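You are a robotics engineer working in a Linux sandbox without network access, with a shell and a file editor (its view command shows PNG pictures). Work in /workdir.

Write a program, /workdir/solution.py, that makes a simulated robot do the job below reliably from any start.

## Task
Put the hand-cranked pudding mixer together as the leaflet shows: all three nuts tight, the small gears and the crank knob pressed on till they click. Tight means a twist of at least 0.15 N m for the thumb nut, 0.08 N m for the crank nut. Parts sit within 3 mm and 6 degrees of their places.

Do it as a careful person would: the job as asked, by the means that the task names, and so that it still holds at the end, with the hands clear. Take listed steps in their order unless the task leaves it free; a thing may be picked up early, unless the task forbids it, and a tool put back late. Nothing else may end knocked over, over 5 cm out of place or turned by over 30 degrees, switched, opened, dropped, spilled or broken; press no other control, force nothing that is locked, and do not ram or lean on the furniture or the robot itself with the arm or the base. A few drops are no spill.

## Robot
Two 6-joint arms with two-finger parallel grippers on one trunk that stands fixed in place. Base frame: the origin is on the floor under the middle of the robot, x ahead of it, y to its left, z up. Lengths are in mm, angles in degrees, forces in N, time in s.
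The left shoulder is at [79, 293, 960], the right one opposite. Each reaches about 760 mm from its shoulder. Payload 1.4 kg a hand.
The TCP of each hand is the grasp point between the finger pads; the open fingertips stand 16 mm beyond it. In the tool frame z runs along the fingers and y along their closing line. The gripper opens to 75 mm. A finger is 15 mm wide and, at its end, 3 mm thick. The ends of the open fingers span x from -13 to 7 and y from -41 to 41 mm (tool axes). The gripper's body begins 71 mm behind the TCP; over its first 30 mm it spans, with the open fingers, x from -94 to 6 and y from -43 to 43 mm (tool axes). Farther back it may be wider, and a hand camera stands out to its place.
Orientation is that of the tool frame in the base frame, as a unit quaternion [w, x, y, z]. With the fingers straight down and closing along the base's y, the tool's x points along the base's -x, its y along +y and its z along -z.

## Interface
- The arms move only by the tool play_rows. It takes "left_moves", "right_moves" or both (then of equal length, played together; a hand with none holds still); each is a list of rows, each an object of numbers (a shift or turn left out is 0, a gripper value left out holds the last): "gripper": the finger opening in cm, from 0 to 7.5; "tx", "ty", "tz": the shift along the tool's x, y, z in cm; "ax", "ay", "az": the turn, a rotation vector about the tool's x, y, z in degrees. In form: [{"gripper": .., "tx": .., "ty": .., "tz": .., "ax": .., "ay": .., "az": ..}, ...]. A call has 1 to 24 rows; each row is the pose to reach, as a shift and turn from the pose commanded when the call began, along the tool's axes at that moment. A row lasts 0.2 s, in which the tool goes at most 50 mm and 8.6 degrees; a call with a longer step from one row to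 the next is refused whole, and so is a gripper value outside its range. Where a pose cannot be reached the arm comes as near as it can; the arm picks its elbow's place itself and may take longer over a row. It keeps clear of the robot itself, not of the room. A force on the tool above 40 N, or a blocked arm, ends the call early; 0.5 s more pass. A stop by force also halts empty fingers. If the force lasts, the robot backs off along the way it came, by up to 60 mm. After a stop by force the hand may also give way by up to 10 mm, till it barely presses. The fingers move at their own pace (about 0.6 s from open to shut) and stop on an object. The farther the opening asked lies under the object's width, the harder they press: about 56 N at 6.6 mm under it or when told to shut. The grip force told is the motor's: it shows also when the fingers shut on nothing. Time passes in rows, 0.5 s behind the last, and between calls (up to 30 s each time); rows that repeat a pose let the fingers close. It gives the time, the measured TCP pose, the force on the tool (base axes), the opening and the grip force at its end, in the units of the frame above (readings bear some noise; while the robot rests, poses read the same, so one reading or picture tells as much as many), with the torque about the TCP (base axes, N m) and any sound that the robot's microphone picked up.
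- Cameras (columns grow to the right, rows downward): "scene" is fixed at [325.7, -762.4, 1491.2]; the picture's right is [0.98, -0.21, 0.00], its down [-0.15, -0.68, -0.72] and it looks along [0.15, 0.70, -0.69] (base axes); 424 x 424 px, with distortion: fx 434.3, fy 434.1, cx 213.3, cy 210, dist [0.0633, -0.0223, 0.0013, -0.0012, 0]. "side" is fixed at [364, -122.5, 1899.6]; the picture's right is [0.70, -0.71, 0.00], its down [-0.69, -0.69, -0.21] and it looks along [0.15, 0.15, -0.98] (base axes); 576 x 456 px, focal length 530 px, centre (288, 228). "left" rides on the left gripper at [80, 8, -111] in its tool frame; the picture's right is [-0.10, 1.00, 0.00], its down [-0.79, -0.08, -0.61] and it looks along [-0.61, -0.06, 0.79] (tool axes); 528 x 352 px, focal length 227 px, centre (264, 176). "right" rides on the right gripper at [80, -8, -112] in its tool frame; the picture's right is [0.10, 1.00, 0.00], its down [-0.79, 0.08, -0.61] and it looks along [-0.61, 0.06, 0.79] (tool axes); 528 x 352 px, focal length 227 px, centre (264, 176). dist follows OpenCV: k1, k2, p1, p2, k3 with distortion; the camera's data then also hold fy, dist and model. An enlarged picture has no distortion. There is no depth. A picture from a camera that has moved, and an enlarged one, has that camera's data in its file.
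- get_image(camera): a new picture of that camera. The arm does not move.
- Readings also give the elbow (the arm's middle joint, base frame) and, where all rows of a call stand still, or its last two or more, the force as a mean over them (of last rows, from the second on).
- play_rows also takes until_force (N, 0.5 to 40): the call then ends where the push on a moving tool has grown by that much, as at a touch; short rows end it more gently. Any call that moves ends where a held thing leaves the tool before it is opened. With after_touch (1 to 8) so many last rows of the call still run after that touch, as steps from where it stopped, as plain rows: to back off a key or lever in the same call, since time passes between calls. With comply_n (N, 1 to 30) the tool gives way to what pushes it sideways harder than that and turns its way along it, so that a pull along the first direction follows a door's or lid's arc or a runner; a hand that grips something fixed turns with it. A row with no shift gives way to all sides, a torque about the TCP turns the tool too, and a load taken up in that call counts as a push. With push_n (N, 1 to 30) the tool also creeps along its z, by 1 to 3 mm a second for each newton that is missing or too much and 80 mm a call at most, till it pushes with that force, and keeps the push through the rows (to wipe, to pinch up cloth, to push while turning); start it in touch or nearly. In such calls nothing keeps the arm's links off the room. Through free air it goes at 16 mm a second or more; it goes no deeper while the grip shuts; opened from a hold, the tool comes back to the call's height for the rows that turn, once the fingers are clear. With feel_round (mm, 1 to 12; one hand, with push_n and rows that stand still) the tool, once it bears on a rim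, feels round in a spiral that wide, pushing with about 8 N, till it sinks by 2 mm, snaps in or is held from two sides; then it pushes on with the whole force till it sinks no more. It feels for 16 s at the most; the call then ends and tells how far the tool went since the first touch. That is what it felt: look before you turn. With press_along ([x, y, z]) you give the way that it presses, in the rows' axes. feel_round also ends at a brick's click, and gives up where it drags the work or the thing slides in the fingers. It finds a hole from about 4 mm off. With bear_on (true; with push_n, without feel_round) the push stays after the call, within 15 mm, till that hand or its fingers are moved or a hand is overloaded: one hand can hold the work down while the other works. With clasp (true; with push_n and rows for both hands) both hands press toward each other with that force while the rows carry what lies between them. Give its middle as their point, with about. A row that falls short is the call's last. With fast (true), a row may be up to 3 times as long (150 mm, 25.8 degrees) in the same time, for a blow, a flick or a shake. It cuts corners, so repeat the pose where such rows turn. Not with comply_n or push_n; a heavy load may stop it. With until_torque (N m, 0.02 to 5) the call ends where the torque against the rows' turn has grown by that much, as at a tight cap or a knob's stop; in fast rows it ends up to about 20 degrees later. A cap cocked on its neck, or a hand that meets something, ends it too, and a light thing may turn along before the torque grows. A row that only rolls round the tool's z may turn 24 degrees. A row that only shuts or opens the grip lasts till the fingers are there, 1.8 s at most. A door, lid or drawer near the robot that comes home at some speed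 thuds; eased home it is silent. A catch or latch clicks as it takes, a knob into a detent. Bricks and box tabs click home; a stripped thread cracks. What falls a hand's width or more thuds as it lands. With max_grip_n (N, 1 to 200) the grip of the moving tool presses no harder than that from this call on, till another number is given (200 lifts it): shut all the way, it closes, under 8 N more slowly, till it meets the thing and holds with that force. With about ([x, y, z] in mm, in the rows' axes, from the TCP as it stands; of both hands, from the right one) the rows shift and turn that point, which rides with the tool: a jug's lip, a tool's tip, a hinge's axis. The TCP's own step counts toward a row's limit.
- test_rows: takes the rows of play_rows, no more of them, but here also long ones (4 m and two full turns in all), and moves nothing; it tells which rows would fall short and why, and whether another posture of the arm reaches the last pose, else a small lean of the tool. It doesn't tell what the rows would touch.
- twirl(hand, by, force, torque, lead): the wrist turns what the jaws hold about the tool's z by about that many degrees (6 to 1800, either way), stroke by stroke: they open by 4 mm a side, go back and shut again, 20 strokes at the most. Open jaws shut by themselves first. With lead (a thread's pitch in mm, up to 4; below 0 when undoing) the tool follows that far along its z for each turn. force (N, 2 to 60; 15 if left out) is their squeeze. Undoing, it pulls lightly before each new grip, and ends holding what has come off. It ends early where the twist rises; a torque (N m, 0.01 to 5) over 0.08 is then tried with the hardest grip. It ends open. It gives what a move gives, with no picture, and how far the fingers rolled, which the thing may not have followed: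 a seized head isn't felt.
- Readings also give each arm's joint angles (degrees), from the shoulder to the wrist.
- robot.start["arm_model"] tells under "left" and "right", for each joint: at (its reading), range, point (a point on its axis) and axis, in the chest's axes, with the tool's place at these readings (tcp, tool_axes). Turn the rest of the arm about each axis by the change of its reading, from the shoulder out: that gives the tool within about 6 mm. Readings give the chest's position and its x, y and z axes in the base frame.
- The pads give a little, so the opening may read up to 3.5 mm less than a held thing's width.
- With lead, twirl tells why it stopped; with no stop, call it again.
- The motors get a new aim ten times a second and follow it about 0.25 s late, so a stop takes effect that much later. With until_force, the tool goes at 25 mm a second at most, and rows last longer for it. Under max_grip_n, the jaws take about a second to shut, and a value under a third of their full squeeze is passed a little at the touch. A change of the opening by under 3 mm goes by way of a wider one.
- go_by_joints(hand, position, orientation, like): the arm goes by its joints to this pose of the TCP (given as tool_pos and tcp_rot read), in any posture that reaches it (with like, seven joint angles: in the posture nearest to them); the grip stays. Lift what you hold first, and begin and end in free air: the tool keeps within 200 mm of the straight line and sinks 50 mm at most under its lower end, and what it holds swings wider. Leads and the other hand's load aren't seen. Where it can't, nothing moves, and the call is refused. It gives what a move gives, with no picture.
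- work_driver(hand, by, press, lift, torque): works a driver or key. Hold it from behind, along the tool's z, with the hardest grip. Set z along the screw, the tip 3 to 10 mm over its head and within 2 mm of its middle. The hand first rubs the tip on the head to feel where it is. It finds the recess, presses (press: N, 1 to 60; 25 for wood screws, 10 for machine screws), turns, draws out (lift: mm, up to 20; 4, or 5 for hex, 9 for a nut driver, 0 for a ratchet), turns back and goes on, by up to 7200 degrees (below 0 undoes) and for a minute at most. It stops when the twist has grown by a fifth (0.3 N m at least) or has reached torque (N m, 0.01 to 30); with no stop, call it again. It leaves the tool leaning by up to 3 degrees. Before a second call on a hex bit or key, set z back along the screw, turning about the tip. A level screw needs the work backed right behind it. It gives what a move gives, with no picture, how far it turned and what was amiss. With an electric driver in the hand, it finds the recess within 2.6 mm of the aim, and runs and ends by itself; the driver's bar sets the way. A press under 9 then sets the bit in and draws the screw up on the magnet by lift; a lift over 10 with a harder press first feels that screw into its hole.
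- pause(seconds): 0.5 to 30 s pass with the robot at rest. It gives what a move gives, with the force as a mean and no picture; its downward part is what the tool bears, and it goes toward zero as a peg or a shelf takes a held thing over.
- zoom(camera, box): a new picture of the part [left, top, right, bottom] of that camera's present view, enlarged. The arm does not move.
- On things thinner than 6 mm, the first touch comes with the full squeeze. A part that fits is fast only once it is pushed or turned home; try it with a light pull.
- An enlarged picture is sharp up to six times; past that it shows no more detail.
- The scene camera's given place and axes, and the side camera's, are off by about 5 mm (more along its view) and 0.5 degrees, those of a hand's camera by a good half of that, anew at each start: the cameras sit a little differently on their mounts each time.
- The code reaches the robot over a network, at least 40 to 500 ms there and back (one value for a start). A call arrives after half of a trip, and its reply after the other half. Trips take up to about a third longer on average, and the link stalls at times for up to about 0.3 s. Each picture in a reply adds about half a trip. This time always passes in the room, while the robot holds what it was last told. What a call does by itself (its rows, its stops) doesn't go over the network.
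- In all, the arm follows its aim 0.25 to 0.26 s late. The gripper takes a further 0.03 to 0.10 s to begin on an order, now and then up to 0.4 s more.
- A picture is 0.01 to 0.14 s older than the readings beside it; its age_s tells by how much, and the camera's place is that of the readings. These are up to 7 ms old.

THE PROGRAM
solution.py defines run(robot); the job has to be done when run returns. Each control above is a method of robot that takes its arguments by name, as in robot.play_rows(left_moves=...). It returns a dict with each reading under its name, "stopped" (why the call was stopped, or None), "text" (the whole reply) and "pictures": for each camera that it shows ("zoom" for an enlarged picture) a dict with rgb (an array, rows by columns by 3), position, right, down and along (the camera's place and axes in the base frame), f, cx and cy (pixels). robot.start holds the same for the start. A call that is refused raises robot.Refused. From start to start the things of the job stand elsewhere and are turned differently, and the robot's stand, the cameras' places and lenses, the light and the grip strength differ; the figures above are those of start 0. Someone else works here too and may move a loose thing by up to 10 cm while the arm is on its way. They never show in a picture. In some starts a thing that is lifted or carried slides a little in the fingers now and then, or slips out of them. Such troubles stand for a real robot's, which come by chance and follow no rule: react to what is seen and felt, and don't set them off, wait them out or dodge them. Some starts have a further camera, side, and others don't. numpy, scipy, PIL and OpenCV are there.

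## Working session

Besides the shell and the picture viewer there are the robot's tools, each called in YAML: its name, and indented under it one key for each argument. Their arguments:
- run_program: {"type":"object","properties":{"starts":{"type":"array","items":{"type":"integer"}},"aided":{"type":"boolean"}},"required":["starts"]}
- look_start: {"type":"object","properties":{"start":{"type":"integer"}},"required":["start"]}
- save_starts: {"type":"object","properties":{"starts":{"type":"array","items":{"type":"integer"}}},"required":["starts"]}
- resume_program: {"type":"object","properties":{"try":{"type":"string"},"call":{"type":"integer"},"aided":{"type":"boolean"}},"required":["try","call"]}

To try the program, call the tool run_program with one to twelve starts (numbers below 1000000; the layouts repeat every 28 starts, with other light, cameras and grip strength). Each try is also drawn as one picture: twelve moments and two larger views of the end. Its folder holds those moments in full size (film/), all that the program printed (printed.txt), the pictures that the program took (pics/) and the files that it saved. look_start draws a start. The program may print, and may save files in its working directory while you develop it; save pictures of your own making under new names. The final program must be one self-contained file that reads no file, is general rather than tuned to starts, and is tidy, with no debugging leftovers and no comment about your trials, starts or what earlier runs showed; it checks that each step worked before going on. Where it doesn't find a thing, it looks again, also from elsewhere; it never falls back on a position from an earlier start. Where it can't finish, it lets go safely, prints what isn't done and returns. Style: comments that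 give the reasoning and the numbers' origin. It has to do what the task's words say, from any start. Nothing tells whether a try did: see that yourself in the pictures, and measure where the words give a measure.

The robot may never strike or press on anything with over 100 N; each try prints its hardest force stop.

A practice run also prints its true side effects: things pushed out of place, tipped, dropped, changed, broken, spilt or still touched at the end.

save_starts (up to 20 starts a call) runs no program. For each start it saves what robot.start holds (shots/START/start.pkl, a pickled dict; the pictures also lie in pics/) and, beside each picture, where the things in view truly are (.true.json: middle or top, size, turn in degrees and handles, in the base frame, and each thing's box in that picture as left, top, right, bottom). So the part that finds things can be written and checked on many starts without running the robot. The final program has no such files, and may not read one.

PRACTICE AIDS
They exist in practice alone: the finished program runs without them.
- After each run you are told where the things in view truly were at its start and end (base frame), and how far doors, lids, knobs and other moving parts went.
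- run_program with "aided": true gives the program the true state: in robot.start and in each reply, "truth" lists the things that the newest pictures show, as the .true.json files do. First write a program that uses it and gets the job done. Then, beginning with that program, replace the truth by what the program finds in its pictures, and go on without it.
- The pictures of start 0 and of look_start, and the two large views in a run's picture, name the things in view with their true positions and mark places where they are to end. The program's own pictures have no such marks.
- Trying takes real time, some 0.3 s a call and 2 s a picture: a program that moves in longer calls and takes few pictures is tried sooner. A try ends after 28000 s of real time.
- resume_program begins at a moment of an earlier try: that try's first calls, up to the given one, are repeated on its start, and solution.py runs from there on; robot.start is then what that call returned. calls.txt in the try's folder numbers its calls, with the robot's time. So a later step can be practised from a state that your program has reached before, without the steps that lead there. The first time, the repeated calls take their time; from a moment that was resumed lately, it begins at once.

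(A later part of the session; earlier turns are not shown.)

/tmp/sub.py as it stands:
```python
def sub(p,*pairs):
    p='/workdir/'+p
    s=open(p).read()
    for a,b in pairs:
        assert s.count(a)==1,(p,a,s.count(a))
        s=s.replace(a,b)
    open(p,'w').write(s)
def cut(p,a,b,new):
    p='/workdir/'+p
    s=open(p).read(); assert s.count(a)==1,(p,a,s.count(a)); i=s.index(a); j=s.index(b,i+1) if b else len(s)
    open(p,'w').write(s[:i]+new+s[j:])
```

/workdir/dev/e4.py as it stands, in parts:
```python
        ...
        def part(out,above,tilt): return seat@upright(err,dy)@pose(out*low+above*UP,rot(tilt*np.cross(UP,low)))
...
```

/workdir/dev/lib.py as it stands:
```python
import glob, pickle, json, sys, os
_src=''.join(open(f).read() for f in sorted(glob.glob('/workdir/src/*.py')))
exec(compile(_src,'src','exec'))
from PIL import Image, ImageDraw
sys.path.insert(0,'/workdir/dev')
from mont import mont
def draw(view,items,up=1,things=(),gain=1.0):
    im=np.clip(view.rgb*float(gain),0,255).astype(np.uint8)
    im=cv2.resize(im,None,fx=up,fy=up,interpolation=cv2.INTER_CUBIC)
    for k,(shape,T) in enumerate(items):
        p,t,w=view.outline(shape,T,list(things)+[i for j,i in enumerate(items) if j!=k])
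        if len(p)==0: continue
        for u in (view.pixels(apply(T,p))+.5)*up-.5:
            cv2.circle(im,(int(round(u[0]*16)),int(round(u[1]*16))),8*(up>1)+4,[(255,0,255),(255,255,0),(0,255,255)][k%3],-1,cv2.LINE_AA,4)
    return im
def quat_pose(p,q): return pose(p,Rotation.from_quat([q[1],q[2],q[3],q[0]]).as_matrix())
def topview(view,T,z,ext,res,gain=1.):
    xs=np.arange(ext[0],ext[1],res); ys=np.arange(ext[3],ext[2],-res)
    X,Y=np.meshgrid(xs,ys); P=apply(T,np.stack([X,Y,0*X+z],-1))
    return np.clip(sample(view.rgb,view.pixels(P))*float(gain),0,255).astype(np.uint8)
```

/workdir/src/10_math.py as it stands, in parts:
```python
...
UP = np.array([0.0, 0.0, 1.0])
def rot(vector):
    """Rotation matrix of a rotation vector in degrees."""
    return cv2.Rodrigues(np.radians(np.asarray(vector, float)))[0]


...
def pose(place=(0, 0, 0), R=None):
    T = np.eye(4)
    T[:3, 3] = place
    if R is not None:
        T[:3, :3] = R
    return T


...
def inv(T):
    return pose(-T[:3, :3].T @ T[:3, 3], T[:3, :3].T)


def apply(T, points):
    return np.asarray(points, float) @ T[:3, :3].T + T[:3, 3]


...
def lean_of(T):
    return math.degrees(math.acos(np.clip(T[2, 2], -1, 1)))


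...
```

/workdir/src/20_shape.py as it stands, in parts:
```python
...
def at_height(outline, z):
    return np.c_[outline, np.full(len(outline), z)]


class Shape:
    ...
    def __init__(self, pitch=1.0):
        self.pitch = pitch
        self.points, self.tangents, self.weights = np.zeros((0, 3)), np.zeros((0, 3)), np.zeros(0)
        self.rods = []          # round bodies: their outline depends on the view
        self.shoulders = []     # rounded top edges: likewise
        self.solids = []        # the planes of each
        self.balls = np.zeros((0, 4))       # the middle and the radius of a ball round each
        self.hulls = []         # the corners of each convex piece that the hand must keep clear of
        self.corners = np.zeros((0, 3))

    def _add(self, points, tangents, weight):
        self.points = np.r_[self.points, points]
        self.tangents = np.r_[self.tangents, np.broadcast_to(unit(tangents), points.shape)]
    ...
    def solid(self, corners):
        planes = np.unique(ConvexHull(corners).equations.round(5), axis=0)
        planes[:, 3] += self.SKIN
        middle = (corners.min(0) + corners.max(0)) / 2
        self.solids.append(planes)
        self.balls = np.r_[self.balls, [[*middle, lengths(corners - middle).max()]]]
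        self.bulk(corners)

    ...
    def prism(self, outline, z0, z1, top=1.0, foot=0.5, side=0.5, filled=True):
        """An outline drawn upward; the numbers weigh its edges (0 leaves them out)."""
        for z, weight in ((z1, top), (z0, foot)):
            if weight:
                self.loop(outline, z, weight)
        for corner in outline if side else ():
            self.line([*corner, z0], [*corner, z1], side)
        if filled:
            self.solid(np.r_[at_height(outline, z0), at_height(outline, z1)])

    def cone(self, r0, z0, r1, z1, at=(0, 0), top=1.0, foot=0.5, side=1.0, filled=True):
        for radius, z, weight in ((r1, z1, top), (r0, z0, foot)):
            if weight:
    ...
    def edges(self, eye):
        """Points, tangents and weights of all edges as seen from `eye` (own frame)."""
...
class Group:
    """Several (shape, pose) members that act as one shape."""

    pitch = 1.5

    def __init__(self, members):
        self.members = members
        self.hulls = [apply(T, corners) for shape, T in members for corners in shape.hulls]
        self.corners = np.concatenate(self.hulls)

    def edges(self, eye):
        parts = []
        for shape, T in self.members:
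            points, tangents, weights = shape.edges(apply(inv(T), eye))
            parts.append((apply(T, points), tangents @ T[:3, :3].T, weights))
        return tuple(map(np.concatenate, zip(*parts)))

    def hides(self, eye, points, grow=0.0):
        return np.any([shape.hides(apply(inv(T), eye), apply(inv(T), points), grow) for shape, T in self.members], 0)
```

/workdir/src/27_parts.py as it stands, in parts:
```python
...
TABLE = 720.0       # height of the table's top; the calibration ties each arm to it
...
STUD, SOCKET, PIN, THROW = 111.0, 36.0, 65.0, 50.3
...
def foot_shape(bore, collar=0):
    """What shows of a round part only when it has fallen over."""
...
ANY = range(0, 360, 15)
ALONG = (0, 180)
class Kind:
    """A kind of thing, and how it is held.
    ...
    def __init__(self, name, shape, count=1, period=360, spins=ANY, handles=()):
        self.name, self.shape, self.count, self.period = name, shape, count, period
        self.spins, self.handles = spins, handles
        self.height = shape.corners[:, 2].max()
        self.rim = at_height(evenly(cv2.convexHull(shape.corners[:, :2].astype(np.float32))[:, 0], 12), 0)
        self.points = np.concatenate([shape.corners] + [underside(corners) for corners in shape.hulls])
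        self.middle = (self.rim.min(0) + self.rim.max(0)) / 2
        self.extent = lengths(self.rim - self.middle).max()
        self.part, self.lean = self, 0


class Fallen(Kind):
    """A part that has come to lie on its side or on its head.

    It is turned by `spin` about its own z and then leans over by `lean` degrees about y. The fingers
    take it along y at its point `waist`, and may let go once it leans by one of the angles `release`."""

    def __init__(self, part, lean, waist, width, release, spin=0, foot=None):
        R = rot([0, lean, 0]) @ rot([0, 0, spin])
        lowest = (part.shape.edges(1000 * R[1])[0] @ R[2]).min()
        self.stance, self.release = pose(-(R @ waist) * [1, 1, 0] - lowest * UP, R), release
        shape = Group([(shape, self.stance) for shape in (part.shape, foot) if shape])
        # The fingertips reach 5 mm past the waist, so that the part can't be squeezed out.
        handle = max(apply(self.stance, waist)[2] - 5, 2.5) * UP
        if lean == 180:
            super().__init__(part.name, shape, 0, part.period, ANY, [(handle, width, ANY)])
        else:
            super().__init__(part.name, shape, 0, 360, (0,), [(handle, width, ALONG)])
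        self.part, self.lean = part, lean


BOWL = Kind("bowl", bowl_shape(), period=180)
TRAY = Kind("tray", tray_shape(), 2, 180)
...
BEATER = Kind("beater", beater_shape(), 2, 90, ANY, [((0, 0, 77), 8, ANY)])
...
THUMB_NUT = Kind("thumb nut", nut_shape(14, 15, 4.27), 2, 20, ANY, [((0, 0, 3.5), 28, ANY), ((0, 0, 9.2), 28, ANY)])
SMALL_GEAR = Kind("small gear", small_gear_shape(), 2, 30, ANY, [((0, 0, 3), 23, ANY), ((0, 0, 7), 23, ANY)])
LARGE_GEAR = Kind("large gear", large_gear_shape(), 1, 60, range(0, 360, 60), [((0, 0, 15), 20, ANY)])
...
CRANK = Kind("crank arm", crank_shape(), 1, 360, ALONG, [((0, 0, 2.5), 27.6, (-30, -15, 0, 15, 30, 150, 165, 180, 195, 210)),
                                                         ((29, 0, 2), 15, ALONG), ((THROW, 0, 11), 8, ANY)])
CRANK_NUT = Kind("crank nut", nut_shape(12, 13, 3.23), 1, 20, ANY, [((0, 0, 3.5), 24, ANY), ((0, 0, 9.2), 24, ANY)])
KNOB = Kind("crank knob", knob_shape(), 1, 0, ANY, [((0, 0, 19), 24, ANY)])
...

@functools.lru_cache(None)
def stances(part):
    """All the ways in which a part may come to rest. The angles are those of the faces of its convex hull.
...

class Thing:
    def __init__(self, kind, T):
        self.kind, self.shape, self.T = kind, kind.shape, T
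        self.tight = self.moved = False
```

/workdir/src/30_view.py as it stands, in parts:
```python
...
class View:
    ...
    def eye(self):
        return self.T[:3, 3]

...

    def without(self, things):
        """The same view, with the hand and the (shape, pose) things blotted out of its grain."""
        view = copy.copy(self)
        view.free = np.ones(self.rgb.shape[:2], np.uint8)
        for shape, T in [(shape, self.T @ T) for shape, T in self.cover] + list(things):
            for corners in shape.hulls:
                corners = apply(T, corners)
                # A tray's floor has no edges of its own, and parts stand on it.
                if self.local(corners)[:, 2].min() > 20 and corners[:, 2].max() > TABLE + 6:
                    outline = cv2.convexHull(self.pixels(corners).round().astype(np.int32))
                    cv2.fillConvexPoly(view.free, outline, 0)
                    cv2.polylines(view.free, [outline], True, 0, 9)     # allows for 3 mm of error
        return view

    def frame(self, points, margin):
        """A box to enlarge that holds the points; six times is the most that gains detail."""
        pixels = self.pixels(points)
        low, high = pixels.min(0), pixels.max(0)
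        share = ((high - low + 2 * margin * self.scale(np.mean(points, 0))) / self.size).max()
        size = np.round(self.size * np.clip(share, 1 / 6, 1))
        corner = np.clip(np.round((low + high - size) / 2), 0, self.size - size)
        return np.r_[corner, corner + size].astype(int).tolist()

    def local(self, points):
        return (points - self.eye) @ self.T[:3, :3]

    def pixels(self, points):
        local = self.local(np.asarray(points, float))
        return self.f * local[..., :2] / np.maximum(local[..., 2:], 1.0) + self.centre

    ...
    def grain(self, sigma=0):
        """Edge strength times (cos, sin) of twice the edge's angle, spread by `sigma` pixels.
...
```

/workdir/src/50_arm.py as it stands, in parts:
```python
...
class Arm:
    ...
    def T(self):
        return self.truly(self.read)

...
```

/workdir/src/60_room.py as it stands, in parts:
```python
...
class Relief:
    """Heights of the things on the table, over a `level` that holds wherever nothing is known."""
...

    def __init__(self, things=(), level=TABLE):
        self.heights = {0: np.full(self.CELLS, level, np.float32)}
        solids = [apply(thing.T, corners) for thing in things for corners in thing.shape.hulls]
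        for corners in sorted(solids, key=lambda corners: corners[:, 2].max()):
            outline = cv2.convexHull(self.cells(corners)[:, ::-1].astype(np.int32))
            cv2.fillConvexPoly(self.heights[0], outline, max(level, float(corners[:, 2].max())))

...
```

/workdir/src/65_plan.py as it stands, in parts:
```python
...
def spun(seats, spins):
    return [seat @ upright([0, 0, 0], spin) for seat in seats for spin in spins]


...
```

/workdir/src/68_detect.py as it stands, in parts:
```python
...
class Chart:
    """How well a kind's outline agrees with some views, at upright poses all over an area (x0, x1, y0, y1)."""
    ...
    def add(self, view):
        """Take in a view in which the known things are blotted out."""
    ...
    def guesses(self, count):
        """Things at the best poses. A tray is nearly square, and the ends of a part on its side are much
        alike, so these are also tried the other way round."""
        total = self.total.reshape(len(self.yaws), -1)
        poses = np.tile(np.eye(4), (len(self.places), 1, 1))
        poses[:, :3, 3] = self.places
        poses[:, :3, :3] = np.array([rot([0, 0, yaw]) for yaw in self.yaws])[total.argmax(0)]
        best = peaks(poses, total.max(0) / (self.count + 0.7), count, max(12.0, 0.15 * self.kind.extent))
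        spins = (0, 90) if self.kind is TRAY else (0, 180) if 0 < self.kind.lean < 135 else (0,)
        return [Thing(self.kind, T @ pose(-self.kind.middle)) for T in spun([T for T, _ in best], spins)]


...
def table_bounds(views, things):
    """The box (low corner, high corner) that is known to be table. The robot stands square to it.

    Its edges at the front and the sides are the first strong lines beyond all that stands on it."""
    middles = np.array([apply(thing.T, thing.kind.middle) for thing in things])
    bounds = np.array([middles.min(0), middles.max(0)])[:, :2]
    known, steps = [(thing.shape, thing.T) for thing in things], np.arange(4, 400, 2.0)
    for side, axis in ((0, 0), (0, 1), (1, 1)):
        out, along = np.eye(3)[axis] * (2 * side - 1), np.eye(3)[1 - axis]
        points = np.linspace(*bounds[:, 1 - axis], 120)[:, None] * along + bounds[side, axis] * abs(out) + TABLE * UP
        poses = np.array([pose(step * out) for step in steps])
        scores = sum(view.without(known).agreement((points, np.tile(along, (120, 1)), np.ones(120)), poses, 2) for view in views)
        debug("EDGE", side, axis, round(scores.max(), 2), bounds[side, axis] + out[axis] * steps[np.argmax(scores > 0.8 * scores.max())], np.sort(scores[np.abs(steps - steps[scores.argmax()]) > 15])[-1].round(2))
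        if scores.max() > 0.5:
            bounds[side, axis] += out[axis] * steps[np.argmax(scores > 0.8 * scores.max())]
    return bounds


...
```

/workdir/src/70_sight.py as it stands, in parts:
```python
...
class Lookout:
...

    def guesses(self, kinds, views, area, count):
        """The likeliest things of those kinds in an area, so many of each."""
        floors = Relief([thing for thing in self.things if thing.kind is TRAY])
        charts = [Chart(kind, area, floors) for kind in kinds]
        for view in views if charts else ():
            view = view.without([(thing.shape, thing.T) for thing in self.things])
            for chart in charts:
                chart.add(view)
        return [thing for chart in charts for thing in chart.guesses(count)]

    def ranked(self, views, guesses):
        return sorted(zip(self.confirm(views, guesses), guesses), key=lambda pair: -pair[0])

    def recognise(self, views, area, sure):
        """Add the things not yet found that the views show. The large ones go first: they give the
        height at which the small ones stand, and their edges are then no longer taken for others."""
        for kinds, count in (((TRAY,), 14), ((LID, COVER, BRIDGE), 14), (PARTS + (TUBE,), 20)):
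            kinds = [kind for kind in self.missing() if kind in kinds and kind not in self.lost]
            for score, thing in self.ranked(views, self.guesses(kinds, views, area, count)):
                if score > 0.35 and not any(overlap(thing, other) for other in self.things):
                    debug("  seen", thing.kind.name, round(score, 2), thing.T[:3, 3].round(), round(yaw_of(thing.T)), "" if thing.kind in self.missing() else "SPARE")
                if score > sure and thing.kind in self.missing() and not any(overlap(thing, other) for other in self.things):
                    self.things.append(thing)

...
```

```bash
cd /workdir && for s in 0 2 6 7 9 13; do echo "== $s"; grep -E "^(DROP|TRUE|RESULT|== STATE drop|STAND|EXAMINED|TROUBLE)" runs/041_start$s/debug.txt | cut -c1-190; done; cat dev/orb.py
```

```text
== 0
DROP beater from [563. -44. 833.] lean 48
== STATE drop0 call 66 t 77
EXAMINED beater 84 0.55 at [513. -58. 724.] y-175 l0 true [506.0, -62.0, 743.0] y53.0 t85
TRUE [671.0, -197.0, 776.0] y-117.0 t0; [506.0, -62.0, 743.0] y53.0 t85
STAND beater 84 [483. -61. 724.] right 30 0 3.1 [ 451. -125.  803.]
EXAMINED beater 0 0.76 at [ 460. -147.  724.] y16 l0 true [453.0, -152.0, 776.0] y-75.0 t0
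RESULT beater OK calls 51 cpu 16 ['at [ 676. -191.  724.] y-117 l0 true [671.0, -197.0, 776.0] y-117.0 t0', 'at [ 460. -147.  724.] y16 l0 true [453.0, -152.0, 776.0] y-75.0 t0'] ALL [671.0,
DROP thumb nut from [518. -68. 791.] lean 53
== STATE drop1 call 117 t 162
RESULT thumb nut NOTFOUND calls 83 cpu 22 ['at [ 745. -184.  720.] y170 l0 true [740.0, -190.0, 727.0] y170.0 t0'] ALL [677.0, -157.0, 738.0] y-13.0 t90; [740.0, -190.0, 727.0] y170.0 t0
DROP crank knob from [497. 255. 740.] lean 0
== STATE drop2 call 200 t 284
EXAMINED crank knob 0 0.73 at [497. 257. 720.] y0 l0 true [494.0, 251.0, 738.0] y-60.0 t0
TRUE [494.0, 251.0, 738.0] y-60.0 t0
RESULT crank knob OK calls 29 cpu 7 ['at [497. 257. 720.] y0 l0 true [494.0, 251.0, 738.0] y-60.0 t0'] ALL [494.0, 251.0, 738.0] y-60.0 t0
DROP crank nut from [545. 362. 785.] lean 40
== STATE drop3 call 231 t 329
EXAMINED crank nut 0 0.8 at [553. 367. 724.] y-1 l0 true [551.0, 362.0, 730.0] y129.0 t0
TRUE [551.0, 362.0, 730.0] y129.0 t0
RESULT crank nut OK calls 32 cpu 5 ['at [553. 367. 724.] y-1 l0 true [551.0, 362.0, 730.0] y129.0 t0'] ALL [551.0, 362.0, 730.0] y129.0 t0
DROP splash lid from [478. 447. 734.] lean 0
== STATE drop4 call 261 t 361
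EXAMINED splash lid 0 0.79 at [541. 455. 724.] y-85 l0 true [539.0, 448.0, 738.0] y-85.0 t0
TRUE [539.0, 448.0, 738.0] y-85.0 t0; [637.0, 457.0, 738.0] y-85.0 t0
RESULT splash lid OK calls 29 cpu 5 ['at [642. 463. 724.] y-85 l0 true [637.0, 457.0, 738.0] y-85.0 t0', 'at [541. 455. 724.] y-85 l0 true [539.0, 448.0, 738.0] y-85.0 t0'] ALL [539.0, 448.0
DROP crank arm from [ 495. -364.  796.] lean 36
== STATE drop5 call 292 t 395
RESULT crank arm NOTFOUND calls 81 cpu 37 [] ALL [506.0, -368.0, 730.0] y-154.0 t111
== 2
DROP crank arm from [415. -52. 795.] lean 49
== STATE drop0 call 66 t 88
EXAMINED crank arm 0 0.67 at [435. -45. 729.] y34 l20 true [443.0, -47.0, 740.0] y33.0 t20
TRUE [443.0, -47.0, 740.0] y33.0 t20
RESULT crank arm OK calls 29 cpu 11 ['at [435. -45. 729.] y34 l20 true [443.0, -47.0, 740.0] y33.0 t20'] ALL [443.0, -47.0, 740.0] y33.0 t20
DROP crank knob from [394. 226. 778.] lean 42
== STATE drop1 call 99 t 146
RESULT crank knob NOTFOUND calls 82 cpu 24 [] ALL [373.0, 106.0, 739.0] y-23.0 t144
DROP crank nut from [402. 269. 833.] lean 36
== STATE drop2 call 177 t 274
EXAMINED crank nut 90 0.57 at [243. 326. 720.] y1 l0 true [504.0, 177.0, 726.0] y-153.0 t180
TRUE [504.0, 177.0, 726.0] y-153.0 t180
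STAND crank nut 90 [244. 326. 720.] left -30 10 2.8 [378. 209. 727.]
TROUBLE the crank nut is not where it was
RESULT crank nut NOTFOUND calls 120 cpu 33 [] ALL [504.0, 177.0, 726.0] y-153.0 t180
DROP beater from [ 563. -384.  836.] lean 78
== STATE drop3 call 298 t 441
RESULT beater NOTFOUND calls 87 cpu 30 ['at [610. -76. 720.] y-59 l0 true [616.0, -82.0, 772.0] y-59.0 t0'] ALL [616.0, -82.0, 772.0] y-59.0 t0; [482.0, -310.0, 749.0] y68.0 t85
DROP cover from [ 405. -349.  848.] lean 37
== STATE drop5 call 384 t 556
EXAMINED cover 0 0.67 at [ 404. -342.  730.] y55 l10 true [408.0, -347.0, 741.0] y-125.0 t9
TRUE [408.0, -347.0, 741.0] y-125.0 t9
RESULT cover OK calls 29 cpu 6 ['at [ 404. -342.  730.] y55 l10 true [408.0, -347.0, 741.0] y-125.0 t9'] ALL [408.0, -347.0, 741.0] y-125.0 t9
== 6
DROP crank knob from [499. 464. 777.] lean 43
== STATE drop0 call 66 t 82
EXAMINED crank knob 0 0.74 at [630. 468. 720.] y0 l0 true [631.0, 469.0, 738.0] y65.0 t0
TRUE [631.0, 469.0, 738.0] y65.0 t0
RESULT crank knob OK calls 30 cpu 6 ['at [630. 468. 720.] y0 l0 true [631.0, 469.0, 738.0] y65.0 t0'] ALL [631.0, 469.0, 738.0] y65.0 t0
DROP beater from [ 470. -379.  777.] lean 23
== STATE drop1 call 96 t 126
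EXAMINED beater 84 0.52 at [ 444. -408.  724.] y-90 l0 true [446.0, -408.0, 745.0] y180.0 t84
TRUE [446.0, -408.0, 745.0] y180.0 t84; [767.0, -191.0, 772.0] y80.0 t0
STAND beater 84 [ 444. -438.  724.] right -10 0 1.5 [ 465. -215.  803.]
EXAMINED beater 0 0.66 at [ 449. -233.  724.] y45 l0 true [452.0, -233.0, 776.0] y-45.0 t0
RESULT beater OK calls 52 cpu 14 ['at [ 764. -191.  720.] y80 l0 true [767.0, -191.0, 772.0] y80.0 t0', 'at [ 449. -233.  724.] y45 l0 true [452.0, -233.0, 776.0] y-45.0 t0'] ALL [452.0, -23
DROP cover from [ 545. -289.  738.] lean 1
== STATE drop2 call 147 t 215
EXAMINED cover 0 0.72 at [ 545. -289.  724.] y72 l0 true [547.0, -289.0, 735.0] y-107.0 t0
TRUE [547.0, -289.0, 735.0] y-107.0 t0
RESULT cover OK calls 29 cpu 4 ['at [ 545. -289.  724.] y72 l0 true [547.0, -289.0, 735.0] y-107.0 t0'] ALL [547.0, -289.0, 735.0] y-107.0 t0
DROP large gear from [ 473. -142.  795.] lean 62
== STATE drop3 call 177 t 255
EXAMINED large gear 0 0.58 at [ 475. -168.  730.] y-15 l15 true [478.0, -172.0, 747.0] y43.0 t16
TRUE [478.0, -172.0, 747.0] y43.0 t16
RESULT large gear OK calls 30 cpu 10 ['at [ 475. -168.  730.] y-15 l15 true [478.0, -172.0, 747.0] y43.0 t16'] ALL [478.0, -172.0, 747.0] y43.0 t16
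DROP thumb nut from [ 478. -436.  815.] lean 78
== STATE drop4 call 208 t 306
RESULT thumb nut NOTFOUND calls 80 cpu 17 ['at [ 456. -523.  720.] y-163 l0 true [459.0, -523.0, 727.0] y-163.0 t0'] ALL [459.0, -523.0, 727.0] y-163.0 t0; [1134.0, -1356.0, 14.0] y158.0 t90
DROP small gear from [531. 232. 820.] lean 68
== STATE drop5 call 287 t 404
EXAMINED small gear 180 0.78 at [498. 226. 724.] y8 l0 true [501.0, 227.0, 732.0] y98.0 t180
TRUE [501.0, 227.0, 732.0] y98.0 t180; [638.0, -459.0, 728.0] y-74.0 t0
STAND small gear 180 [498. 226. 724.] left -35 90 3.5 [438.  90. 733.]
EXAMINED small gear 90 0.55 at [433. 102. 720.] y-33 l0 true [436.0, 103.0, 731.0] y-122.0 t90
STAND small gear 90 [430. 104. 720.] left 0 38 6.0 [416.  91. 725.]
EXAMINED small gear 0 0.7 at [394. 104. 720.] y-10 l0 true [397.0, 104.0, 728.0] y-99.0 t0
RESULT small gear OK calls 71 cpu 10 ['at [ 635. -459.  720.] y-74 l0 true [638.0, -459.0, 728.0] y-74.0 t0', 'at [394. 104. 720.] y-10 l0 true [397.0, 104.0, 728.0] y-99.0 t0'] ALL [397.0, 
== 7
DROP crank knob from [ 486. -333.  817.] lean 77
== STATE drop0 call 66 t 84
EXAMINED crank knob 82 0.71 at [ 492. -356.  724.] y-110 l0 true [497.0, -355.0, 735.0] y-21.0 t81
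TRUE [497.0, -355.0, 735.0] y-21.0 t81
STAND crank knob 82 [ 490. -364.  724.] right -20 10 4.2 [ 481. -340.  747.]
EXAMINED crank knob 0 0.77 at [ 465. -340.  724.] y0 l0 true [469.0, -337.0, 742.0] y103.0 t0
RESULT crank knob OK calls 50 cpu 9 ['at [ 465. -340.  724.] y0 l0 true [469.0, -337.0, 742.0] y103.0 t0'] ALL [469.0, -337.0, 742.0] y103.0 t0
DROP crank knob from [ 506. -167.  773.] lean 52
== STATE drop1 call 117 t 163
EXAMINED crank knob 82 0.71 at [ 478. -183.  724.] y-151 l0 true [483.0, -181.0, 735.0] y118.0 t81
TRUE [483.0, -181.0, 735.0] y118.0 t81
STAND crank knob 82 [ 471. -187.  724.] right 30 10 3.8 [ 460. -199.  747.]
EXAMINED crank knob 0 0.8 at [ 461. -214.  724.] y0 l0 true [466.0, -212.0, 742.0] y2.0 t0
RESULT crank knob OK calls 50 cpu 8 ['at [ 461. -214.  724.] y0 l0 true [466.0, -212.0, 742.0] y2.0 t0'] ALL [466.0, -212.0, 742.0] y2.0 t0
DROP small gear from [497. 185. 781.] lean 22
== STATE drop2 call 167 t 240
EXAMINED small gear 0 0.68 at [463. 102. 720.] y-11 l0 true [467.0, 102.0, 728.0] y-10.0 t0
TRUE [467.0, 102.0, 728.0] y-10.0 t0; [498.0, -76.0, 728.0] y35.0 t0
RESULT small gear OK calls 30 cpu 6 ['at [494. -78. 720.] y35 l0 true [498.0, -76.0, 728.0] y35.0 t0', 'at [463. 102. 720.] y-11 l0 true [467.0, 102.0, 728.0] y-10.0 t0'] ALL [467.0, 102.0, 
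DROP beater from [ 457. -352.  746.] lean 1
== STATE drop3 call 199 t 286
EXAMINED beater 0 0.71 at [ 458. -350.  724.] y32 l0 true [462.0, -349.0, 776.0] y-58.0 t0
TRUE [486.0, 67.0, 772.0] y109.0 t0; [462.0, -349.0, 776.0] y-58.0 t0
RESULT beater OK calls 32 cpu 9 ['at [482.  65. 720.] y109 l0 true [486.0, 67.0, 772.0] y109.0 t0', 'at [ 458. -350.  724.] y32 l0 true [462.0, -349.0, 776.0] y-58.0 t0'] ALL [486.0, 67.0, 7
DROP cover from [ 619. -171.  734.] lean 0
== STATE drop4 call 227 t 326
EXAMINED cover 0 0.67 at [ 621. -172.  724.] y37 l0 true [623.0, -170.0, 735.0] y-143.0 t0
TRUE [623.0, -170.0, 735.0] y-143.0 t0
RESULT cover OK calls 28 cpu 3 ['at [ 621. -172.  724.] y37 l0 true [623.0, -170.0, 735.0] y-143.0 t0'] ALL [623.0, -170.0, 735.0] y-143.0 t0
DROP beater from [ 545. -311.  790.] lean 66
== STATE drop5 call 256 t 359
EXAMINED beater 108 0.6 at [ 473. -343.  724.] y-177 l0 true [477.0, -342.0, 743.0] y-88.0 t109
TRUE [486.0, 67.0, 772.0] y109.0 t0; [477.0, -342.0, 743.0] y-88.0 t109
STAND beater 108 [ 444. -345.  724.] right 38 0 3.6 [ 451. -321.  809.]
EXAMINED beater 0 0.7 at [ 447. -328.  724.] y60 l0 true [451.0, -326.0, 776.0] y150.0 t0
RESULT beater OK calls 52 cpu 10 ['at [482.  65. 720.] y109 l0 true [486.0, 67.0, 772.0] y109.0 t0', 'at [ 447. -328.  724.] y60 l0 true [451.0, -326.0, 776.0] y150.0 t0'] ALL [486.0, 67.0, 
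== 9
DROP crank nut from [487. 419. 811.] lean 67
== STATE drop0 call 67 t 84
RESULT crank nut NOTFOUND calls 81 cpu 23 [] ALL [492.0, 437.0, 739.0] y-19.0 t0
DROP beater from [ 276. -176.  733.] lean 0
== STATE drop1 call 147 t 207
EXAMINED beater 0 0.67 at [ 274. -175.  720.] y84 l0 true [279.0, -175.0, 772.0] y-96.0 t0
TRUE [279.0, -175.0, 772.0] y-96.0 t0; [602.0, -286.0, 772.0] y134.0 t0
RESULT beater OK calls 29 cpu 11 ['at [ 597. -285.  720.] y134 l0 true [602.0, -286.0, 772.0] y134.0 t0', 'at [ 274. -175.  720.] y84 l0 true [279.0, -175.0, 772.0] y-96.0 t0'] ALL [279.0, -
DROP small gear from [ 529. -210.  746.] lean 1
== STATE drop2 call 176 t 259
RESULT small gear NOTFOUND calls 83 cpu 21 ['at [316.  17. 720.] y-173 l0 true [321.0, 16.0, 728.0] y-173.0 t0'] ALL [321.0, 16.0, 728.0] y-173.0 t0; [529.0, -200.0, 736.0] y16.0 t90
DROP thumb nut from [ 441. -245.  791.] lean 66
== STATE drop3 call 260 t 371
EXAMINED thumb nut 0 0.74 at [ 450. -238.  724.] y-4 l0 true [452.0, -237.0, 731.0] y86.0 t0
TRUE [452.0, -237.0, 731.0] y86.0 t0; [503.0, -332.0, 727.0] y124.0 t0
RESULT thumb nut OK calls 30 cpu 4 ['at [ 498. -331.  720.] y124 l0 true [503.0, -332.0, 727.0] y124.0 t0', 'at [ 450. -238.  724.] y-4 l0 true [452.0, -237.0, 731.0] y86.0 t0'] ALL [452.0, 
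DROP cover from [418. -69. 876.] lean 35
== STATE drop4 call 289 t 403
EXAMINED cover 0 0.63 at [420. -60. 729.] y68 l4 true [425.0, -62.0, 740.0] y-112.0 t4
TRUE [425.0, -62.0, 740.0] y-112.0 t4
RESULT cover OK calls 29 cpu 3 ['at [420. -60. 729.] y68 l4 true [425.0, -62.0, 740.0] y-112.0 t4'] ALL [425.0, -62.0, 740.0] y-112.0 t4
DROP crank knob from [377. 335. 774.] lean 36
== STATE drop5 call 319 t 435
EXAMINED crank knob 82 0.74 at [406. 335. 724.] y1 l0 true [413.0, 335.0, 735.0] y-64.0 t81
TRUE [413.0, 335.0, 735.0] y-64.0 t81
STAND crank knob 82 [414. 335. 724.] left -20 10 3.8 [460. 365. 747.]
EXAMINED crank knob 0 0.82 at [447. 360. 724.] y0 l0 true [454.0, 360.0, 742.0] y1.0 t0
RESULT crank knob OK calls 49 cpu 8 ['at [447. 360. 724.] y0 l0 true [454.0, 360.0, 742.0] y1.0 t0'] ALL [454.0, 360.0, 742.0] y1.0 t0
== 13
DROP small gear from [ 425. -297.  788.] lean 39
== STATE drop0 call 66 t 77
EXAMINED small gear 0 0.78 at [ 425. -294.  724.] y-5 l0 true [407.0, -297.0, 732.0] y-96.0 t0
TRUE [407.0, -297.0, 732.0] y-96.0 t0; [413.0, -177.0, 732.0] y-2.0 t0
RESULT small gear OK calls 29 cpu 7 ['at [ 431. -172.  724.] y-2 l0 true [413.0, -177.0, 732.0] y-2.0 t0', 'at [ 425. -294.  724.] y-5 l0 true [407.0, -297.0, 732.0] y-96.0 t0'] ALL [407.0, 
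DROP large gear from [528. 199. 833.] lean 69
== STATE drop1 call 98 t 128
EXAMINED large gear 128 0.54 at [528. 277. 724.] y-166 l0 true [509.0, 271.0, 741.0] y-10.0 t123
TRUE [509.0, 271.0, 741.0] y-10.0 t123
STAND large gear 128 [532. 278. 724.] left 30 50 4.0 [397.  89. 737.]
TROUBLE the large gear is not where it was
RESULT large gear NOTFOUND calls 118 cpu 60 [] ALL [509.0, 271.0, 741.0] y-10.0 t123
DROP thumb nut from [ 546. -463.  788.] lean 47
== STATE drop2 call 214 t 339
EXAMINED thumb nut 180 0.73 at [ 587. -515.  720.] y-3 l0 true [568.0, -517.0, 727.0] y147.0 t180
TRUE [482.0, -355.0, 731.0] y-95.0 t0; [568.0, -517.0, 727.0] y147.0 t180
STAND thumb nut 180 [ 587. -515.  720.] right -35 90 3.9 [ 437. -384.  738.]
EXAMINED thumb nut 90 0.55 at [ 430. -381.  724.] y-15 l0 true [411.0, -385.0, 738.0] y-105.0 t90
STAND thumb nut 90 [ 432. -382.  724.] right 0 38 2.7 [417. -70. 724.]
EXAMINED thumb nut 0 0.74 at [399. -83. 720.] y11 l0 true [380.0, -88.0, 727.0] y-80.0 t0
RESULT thumb nut OK calls 73 cpu 9 ['at [ 500. -350.  724.] y-95 l0 true [482.0, -355.0, 731.0] y-95.0 t0', 'at [399. -83. 720.] y11 l0 true [380.0, -88.0, 727.0] y-80.0 t0'] ALL [482.0, -35
DROP splash lid from [457. 362. 737.] lean 0
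== STATE drop3 call 286 t 425
EXAMINED splash lid 0 0.8 at [520. 366. 724.] y-87 l0 true [506.0, 361.0, 738.0] y-88.0 t0
TRUE [506.0, 361.0, 738.0] y-88.0 t0; [603.0, 364.0, 738.0] y-88.0 t0
RESULT splash lid OK calls 29 cpu 7 ['at [621. 369. 724.] y-88 l0 true [603.0, 364.0, 738.0] y-88.0 t0', 'at [520. 366. 724.] y-87 l0 true [506.0, 361.0, 738.0] y-88.0 t0'] ALL [506.0, 361.0
DROP beater from [ 507. -446.  740.] lean 1
== STATE drop4 call 317 t 462
EXAMINED beater 84 0.57 at [ 541. -465.  720.] y-22 l0 true [522.0, -468.0, 741.0] y67.0 t84
TRUE [624.0, -183.0, 776.0] y81.0 t0; [522.0, -468.0, 741.0] y67.0 t84
STAND beater 84 [ 463. -377.  722.] right -10 0 1.7 [405.  25. 799.]
EXAMINED beater 0 0.79 at [388.   5. 720.] y45 l0 true [369.0, 1.0, 772.0] y134.0 t0
RESULT beater OK calls 69 cpu 17 ['at [ 642. -178.  724.] y81 l0 true [624.0, -183.0, 776.0] y81.0 t0', 'at [388.   5. 720.] y45 l0 true [369.0, 1.0, 772.0] y134.0 t0'] ALL [624.0, -183.0, 7
DROP cover from [ 520. -247.  733.] lean 0
== STATE drop5 call 385 t 548
EXAMINED cover 0 0.72 at [ 521. -247.  724.] y91 l0 true [500.0, -251.0, 735.0] y-90.0 t0
TRUE [500.0, -251.0, 735.0] y-90.0 t0
RESULT cover OK calls 30 cpu 4 ['at [ 521. -247.  724.] y91 l0 true [500.0, -251.0, 735.0] y-90.0 t0'] ALL [500.0, -251.0, 735.0] y-90.0 t0
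exec(open('/workdir/dev/lib.py').read()); exec(open('/workdir/dev/ba.py').read())
np.set_printoptions(suppress=True,linewidth=250,precision=2)
def orbits(name,runs=None):
    """[(truth pose, [views])]"""
    res=[]
    for f in sorted(glob.glob('/workdir/runs/*/out.pkl')):
        if runs and not any(r in f for r in runs): continue
        out=pickle.load(open(f,'rb'))
        if not isinstance(out,dict) or 'off' not in out: continue
        O=[o for o in out['orbit'] if o[2]['name']==name]
        if not O: continue
        t=O[0][2]; T=upright([*(np.array(t['centre'])+out['off'])[:2],t['foot_top_z'][0]],t['yaw'])
        vs=[View(p,None,[(finger_shape(75,False),inv(out['mount'][h]))]) for h,p,_ in O]
        res.append((T,vs,t))
    return res
def upr(v,im):
    """turn the picture so that up is up"""
    return im[::-1,::-1] if v.T[2,1]>0 else im
def bright(im):
    im=im.astype(np.float32); g=230/max(np.percentile(im,98),40)
    return (255*np.clip(im*g/255,0,1)**.75).astype(np.uint8)
def sheet(ims,cols,path='/tmp/a.png',scale=1.):
    ims=[cv2.resize(np.ascontiguousarray(i),None,fx=scale,fy=scale,interpolation=cv2.INTER_AREA if scale<1 else cv2.INTER_CUBIC) for i in ims]
    h=max(i.shape[0] for i in ims); w=max(i.shape[1] for i in ims); rows=-(-len(ims)//cols); S=np.zeros((rows*h,cols*w,3),np.uint8)
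    for k,i in enumerate(ims): S[k//cols*h:,k%cols*w:][:i.shape[0],:i.shape[1]]=i
    Image.fromarray(S).save(path)
def crop(v,im,T,r,h,size=260,up=1):
    c=(v.pixels(apply(T,[0,0,h/2]))+.5)*up; s=v.scale(T[:3,3])*math.hypot(r,h/2)*1.1*up; k=size/2/s
    return upr(v,cv2.warpAffine(im,np.array([[k,0,size/2-k*c[0]],[0,k,size/2-k*c[1]]]),(size,size),flags=cv2.INTER_CUBIC))
```

```bash
cd /workdir && cat > /tmp/e1.py <<'EOF'
exec(open('/tmp/sub.py').read())
sub('src/20_shape.py',
("""        self.corners = np.zeros((0, 3))

    def _add""","""        self.corners = np.zeros((0, 3))
        self.decks = []         # the corners of each level face that is wide enough for a part to lie on

    def _add"""),
("""            self.solid(np.r_[at_height(outline, z0), at_height(outline, z1)])

    def cone""","""            self.solid(np.r_[at_height(outline, z0), at_height(outline, z1)])
            self.decks += [at_height(outline, z1)] * bool(np.ptp(outline, axis=0).min() > 45)

    def cone"""),
("""    pitch = 1.5

    def __init__(self, members):""","""    pitch, decks = 1.5, ()

    def __init__(self, members):"""))
cut('src/30_view.py','    def without(self, things):','    def frame(self','''    def without(self, things, decks=()):
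        """The same view, with the hand and the (shape, pose) things blotted out of its grain. The
        decks stay as they are, since parts may lie on them."""
        view = copy.copy(self)
        view.free = np.ones(self.rgb.shape[:2], np.uint8)
        things = [(shape, self.T @ T) for shape, T in self.cover] + list(things)
        patches = [(apply(T, corners), 0) for shape, T in things for corners in shape.hulls] + [(deck, 1) for deck in decks]
        for corners, free in sorted(patches, key=lambda patch: patch[0][:, 2].max() + patch[1]):
            if self.local(corners)[:, 2].min() > 20:
                outline = cv2.convexHull(self.pixels(corners).round().astype(np.int32))
                cv2.fillConvexPoly(view.free, outline, free)
                cv2.polylines(view.free, [outline], True, 0, 9)     # allows for 3 mm of error
        return view

''')
sub('src/60_room.py',
("""    def __init__(self, things=(), level=TABLE):
        self.heights = {0: np.full(self.CELLS, level, np.float32)}
        solids = [apply(thing.T, corners) for thing in things for corners in thing.shape.hulls]
""","""    def __init__(self, things=(), level=TABLE, decks=()):
        self.heights = {0: np.full(self.CELLS, level, np.float32)}
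        solids = [apply(thing.T, corners) for thing in things for corners in thing.shape.hulls] + list(decks)
"""))
sub('src/68_detect.py',
("""scores = sum(view.without(known).agreement""","""scores = sum(view.without(known).agreement"""))
cut('src/27_parts.py','class Fallen(Kind):','BOWL = Kind(','')
cut('src/27_parts.py','@functools.lru_cache(None)\ndef stances','class Thing:','''# For the parts that can turn over (the flat ones don't): the height and the width at which the fingers then
# take them, what shows of their foot, the leans at which they come to rest, which are those of the faces of
# their convex hull, and the leans from which they fall on their feet.
FALLS = {BEATER: (82, 8, None, (84, 108), (0,)),
         THUMB_NUT: (9, 28, foot_shape(4.27, 9.8), (90, 180), (10, 25, 38)),
         CRANK_NUT: (8, 24, foot_shape(3.23, 8.4), (90, 180), (10, 25, 38)),
         SMALL_GEAR: (6, 23, foot_shape(3.1), (90, 180), (10, 25, 38)),
         LARGE_GEAR: (6, 48, foot_shape(4.2), (90, 128, 180), (10, 25, 40, 50)),
         KNOB: (26, 24, foot_shape(4.1), (82, 180), (0, 10)),
         CRANK: (4, 27.6, None, (90, 108, 167), (10, 25, 38, 72, 78))}


class Fallen(Kind):
    """A part that lies on its side or on its head: turned by `spin` about its own z, and then leaning over
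    by `lean` degrees about y. The fingers take it along y, and may let go at one of the leans `release`."""

    def __init__(self, part, lean, spin=0):
        height, width, foot, rests, feet = FALLS[part]
        R, waist = rot([0, lean, 0]) @ rot([0, 0, spin]), height * UP
        if part is CRANK and abs(R[1, 0]) > 0.65:       # its arm is in the way at the hub, so the pin serves
            waist, width, feet = np.array([THROW, 0, 15]), 8, feet[:3]
        lowest = (part.shape.edges(1000 * R[1])[0] @ R[2]).min()
        self.stance = pose(-(R @ waist) * [1, 1, 0] - lowest * UP, R)
        # A hand can tip by some 100 degrees over the table, so a part on its head is first laid on its side.
        self.release = [angle for angle in (*feet, rests[0], rests[0] + 10) if 25 < lean - angle < 110]
        shape = Group([(shape, self.stance) for shape in (part.shape, foot) if shape])
        # The fingertips reach 5 mm past the waist, so that the part can't be squeezed out.
        handle = max(apply(self.stance, waist)[2] - 5, 2.5) * UP
        if lean == 180:
            super().__init__(part.name, shape, 0, part.period, ANY, [(handle, width, ANY)])
        else:
            super().__init__(part.name, shape, 0, 360, (0,), [(handle, width, ALONG)])
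        self.part, self.lean, self.spin = part, lean, spin


@functools.lru_cache(None)
def stances(part, propped=False):
    """The ways in which a part comes to rest by itself or, if asked, also against something."""
    if part not in FALLS:
        return (part,)
    leans = FALLS[part][3]
    if part is CRANK:
        return part, *(Fallen(part, lean, spin) for lean in leans for spin in ((83, -83) if lean < 135 else (180,)))
    between = [lean for lean in (30, 60, 120, 150) if propped and min(abs(lean - other) for other in leans) > 12]
    return part, *(Fallen(part, lean) for lean in (*between, *leans))


''')
sub('src/27_parts.py',
("""        self.part, self.lean = self, 0
""","""        self.part, self.lean, self.stance = self, 0, np.eye(4)
"""),
("""        self.tight = self.moved = False
""","""        self.tight = self.moved = False


def as_it_lies(part, T):
    \"\"\"The thing for a part at pose T, whichever way up that is.\"\"\"
    kind = part
    if part in FALLS and lean_of(T) > 40:
        kind = stances(part)[-1]
        if lean_of(T) < 160:
            kind = Fallen(part, *Rotation.from_matrix(T[:3, :3]).as_euler("ZYZ", degrees=True)[1:])
    return Thing(kind, T @ inv(kind.stance))
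"""))
cut('src/70_sight.py','    def guesses(self, kinds','    def ranked(','''    def guesses(self, kinds, views, area, count):
        """The likeliest things of those kinds in an area, so many of each, with their scores. Parts stand on the
        table or on a tray, but one that has been dropped may lie on any flat thing, or in the bowl."""
        level = TABLE + (40 if any(kind in self.lost for kind in kinds) else 6)
        decks = [apply(thing.T, deck) for thing in self.things for deck in thing.shape.decks]
        decks = [deck for deck in decks if deck[:, 2].max() < level]
        charts = [Chart(kind, area, Relief(decks=decks)) for kind in kinds]
        for view in views if charts else ():
            view = view.without([(thing.shape, thing.T) for thing in self.things], decks)
            for chart in charts:
                chart.add(view)
        return [guess for chart in charts for guess in chart.guesses(count)]

''')
sub('src/70_sight.py',
("self.ranked(views, self.guesses(kinds, views, area, count))","self.ranked(views, [thing for _, thing in self.guesses(kinds, views, area, count)])"))
sub('src/68_detect.py',
("""        return [Thing(self.kind, T @ pose(-self.kind.middle)) for T in spun([T for T, _ in best], spins)]""",
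"""        return [(score, Thing(self.kind, turned @ pose(-self.kind.middle))) for T, score in best for turned in spun([T], spins)]"""))
EOF
python3 /tmp/e1.py && grep -n "without(" src/*.py && cat dev/lib.py
```

```text
src/30_view.py:41:    def without(self, things, decks=()):
src/68_detect.py:125:        scores = sum(view.without(known).agreement((points, np.tile(along, (120, 1)), np.ones(120)), poses, 2) for view in views)
src/70_sight.py:188:            view = view.without([(thing.shape, thing.T) for thing in self.things], decks)
import glob, pickle, json, sys, os
_src=''.join(open(f).read() for f in sorted(glob.glob('/workdir/src/*.py')))
exec(compile(_src,'src','exec'))
from PIL import Image, ImageDraw
sys.path.insert(0,'/workdir/dev')
from mont import mont
def draw(view,items,up=1,things=(),gain=1.0):
    im=np.clip(view.rgb*float(gain),0,255).astype(np.uint8)
    im=cv2.resize(im,None,fx=up,fy=up,interpolation=cv2.INTER_CUBIC)
    for k,(shape,T) in enumerate(items):
        p,t,w=view.outline(shape,T,list(things)+[i for j,i in enumerate(items) if j!=k])
        if len(p)==0: continue
        for u in (view.pixels(apply(T,p))+.5)*up-.5:
            cv2.circle(im,(int(round(u[0]*16)),int(round(u[1]*16))),8*(up>1)+4,[(255,0,255),(255,255,0),(0,255,255)][k%3],-1,cv2.LINE_AA,4)
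    return im
def quat_pose(p,q): return pose(p,Rotation.from_quat([q[1],q[2],q[3],q[0]]).as_matrix())
def topview(view,T,z,ext,res,gain=1.):
    xs=np.arange(ext[0],ext[1],res); ys=np.arange(ext[3],ext[2],-res)
    X,Y=np.meshgrid(xs,ys); P=apply(T,np.stack([X,Y,0*X+z],-1))
    return np.clip(sample(view.rgb,view.pixels(P))*float(gain),0,255).astype(np.uint8)
```

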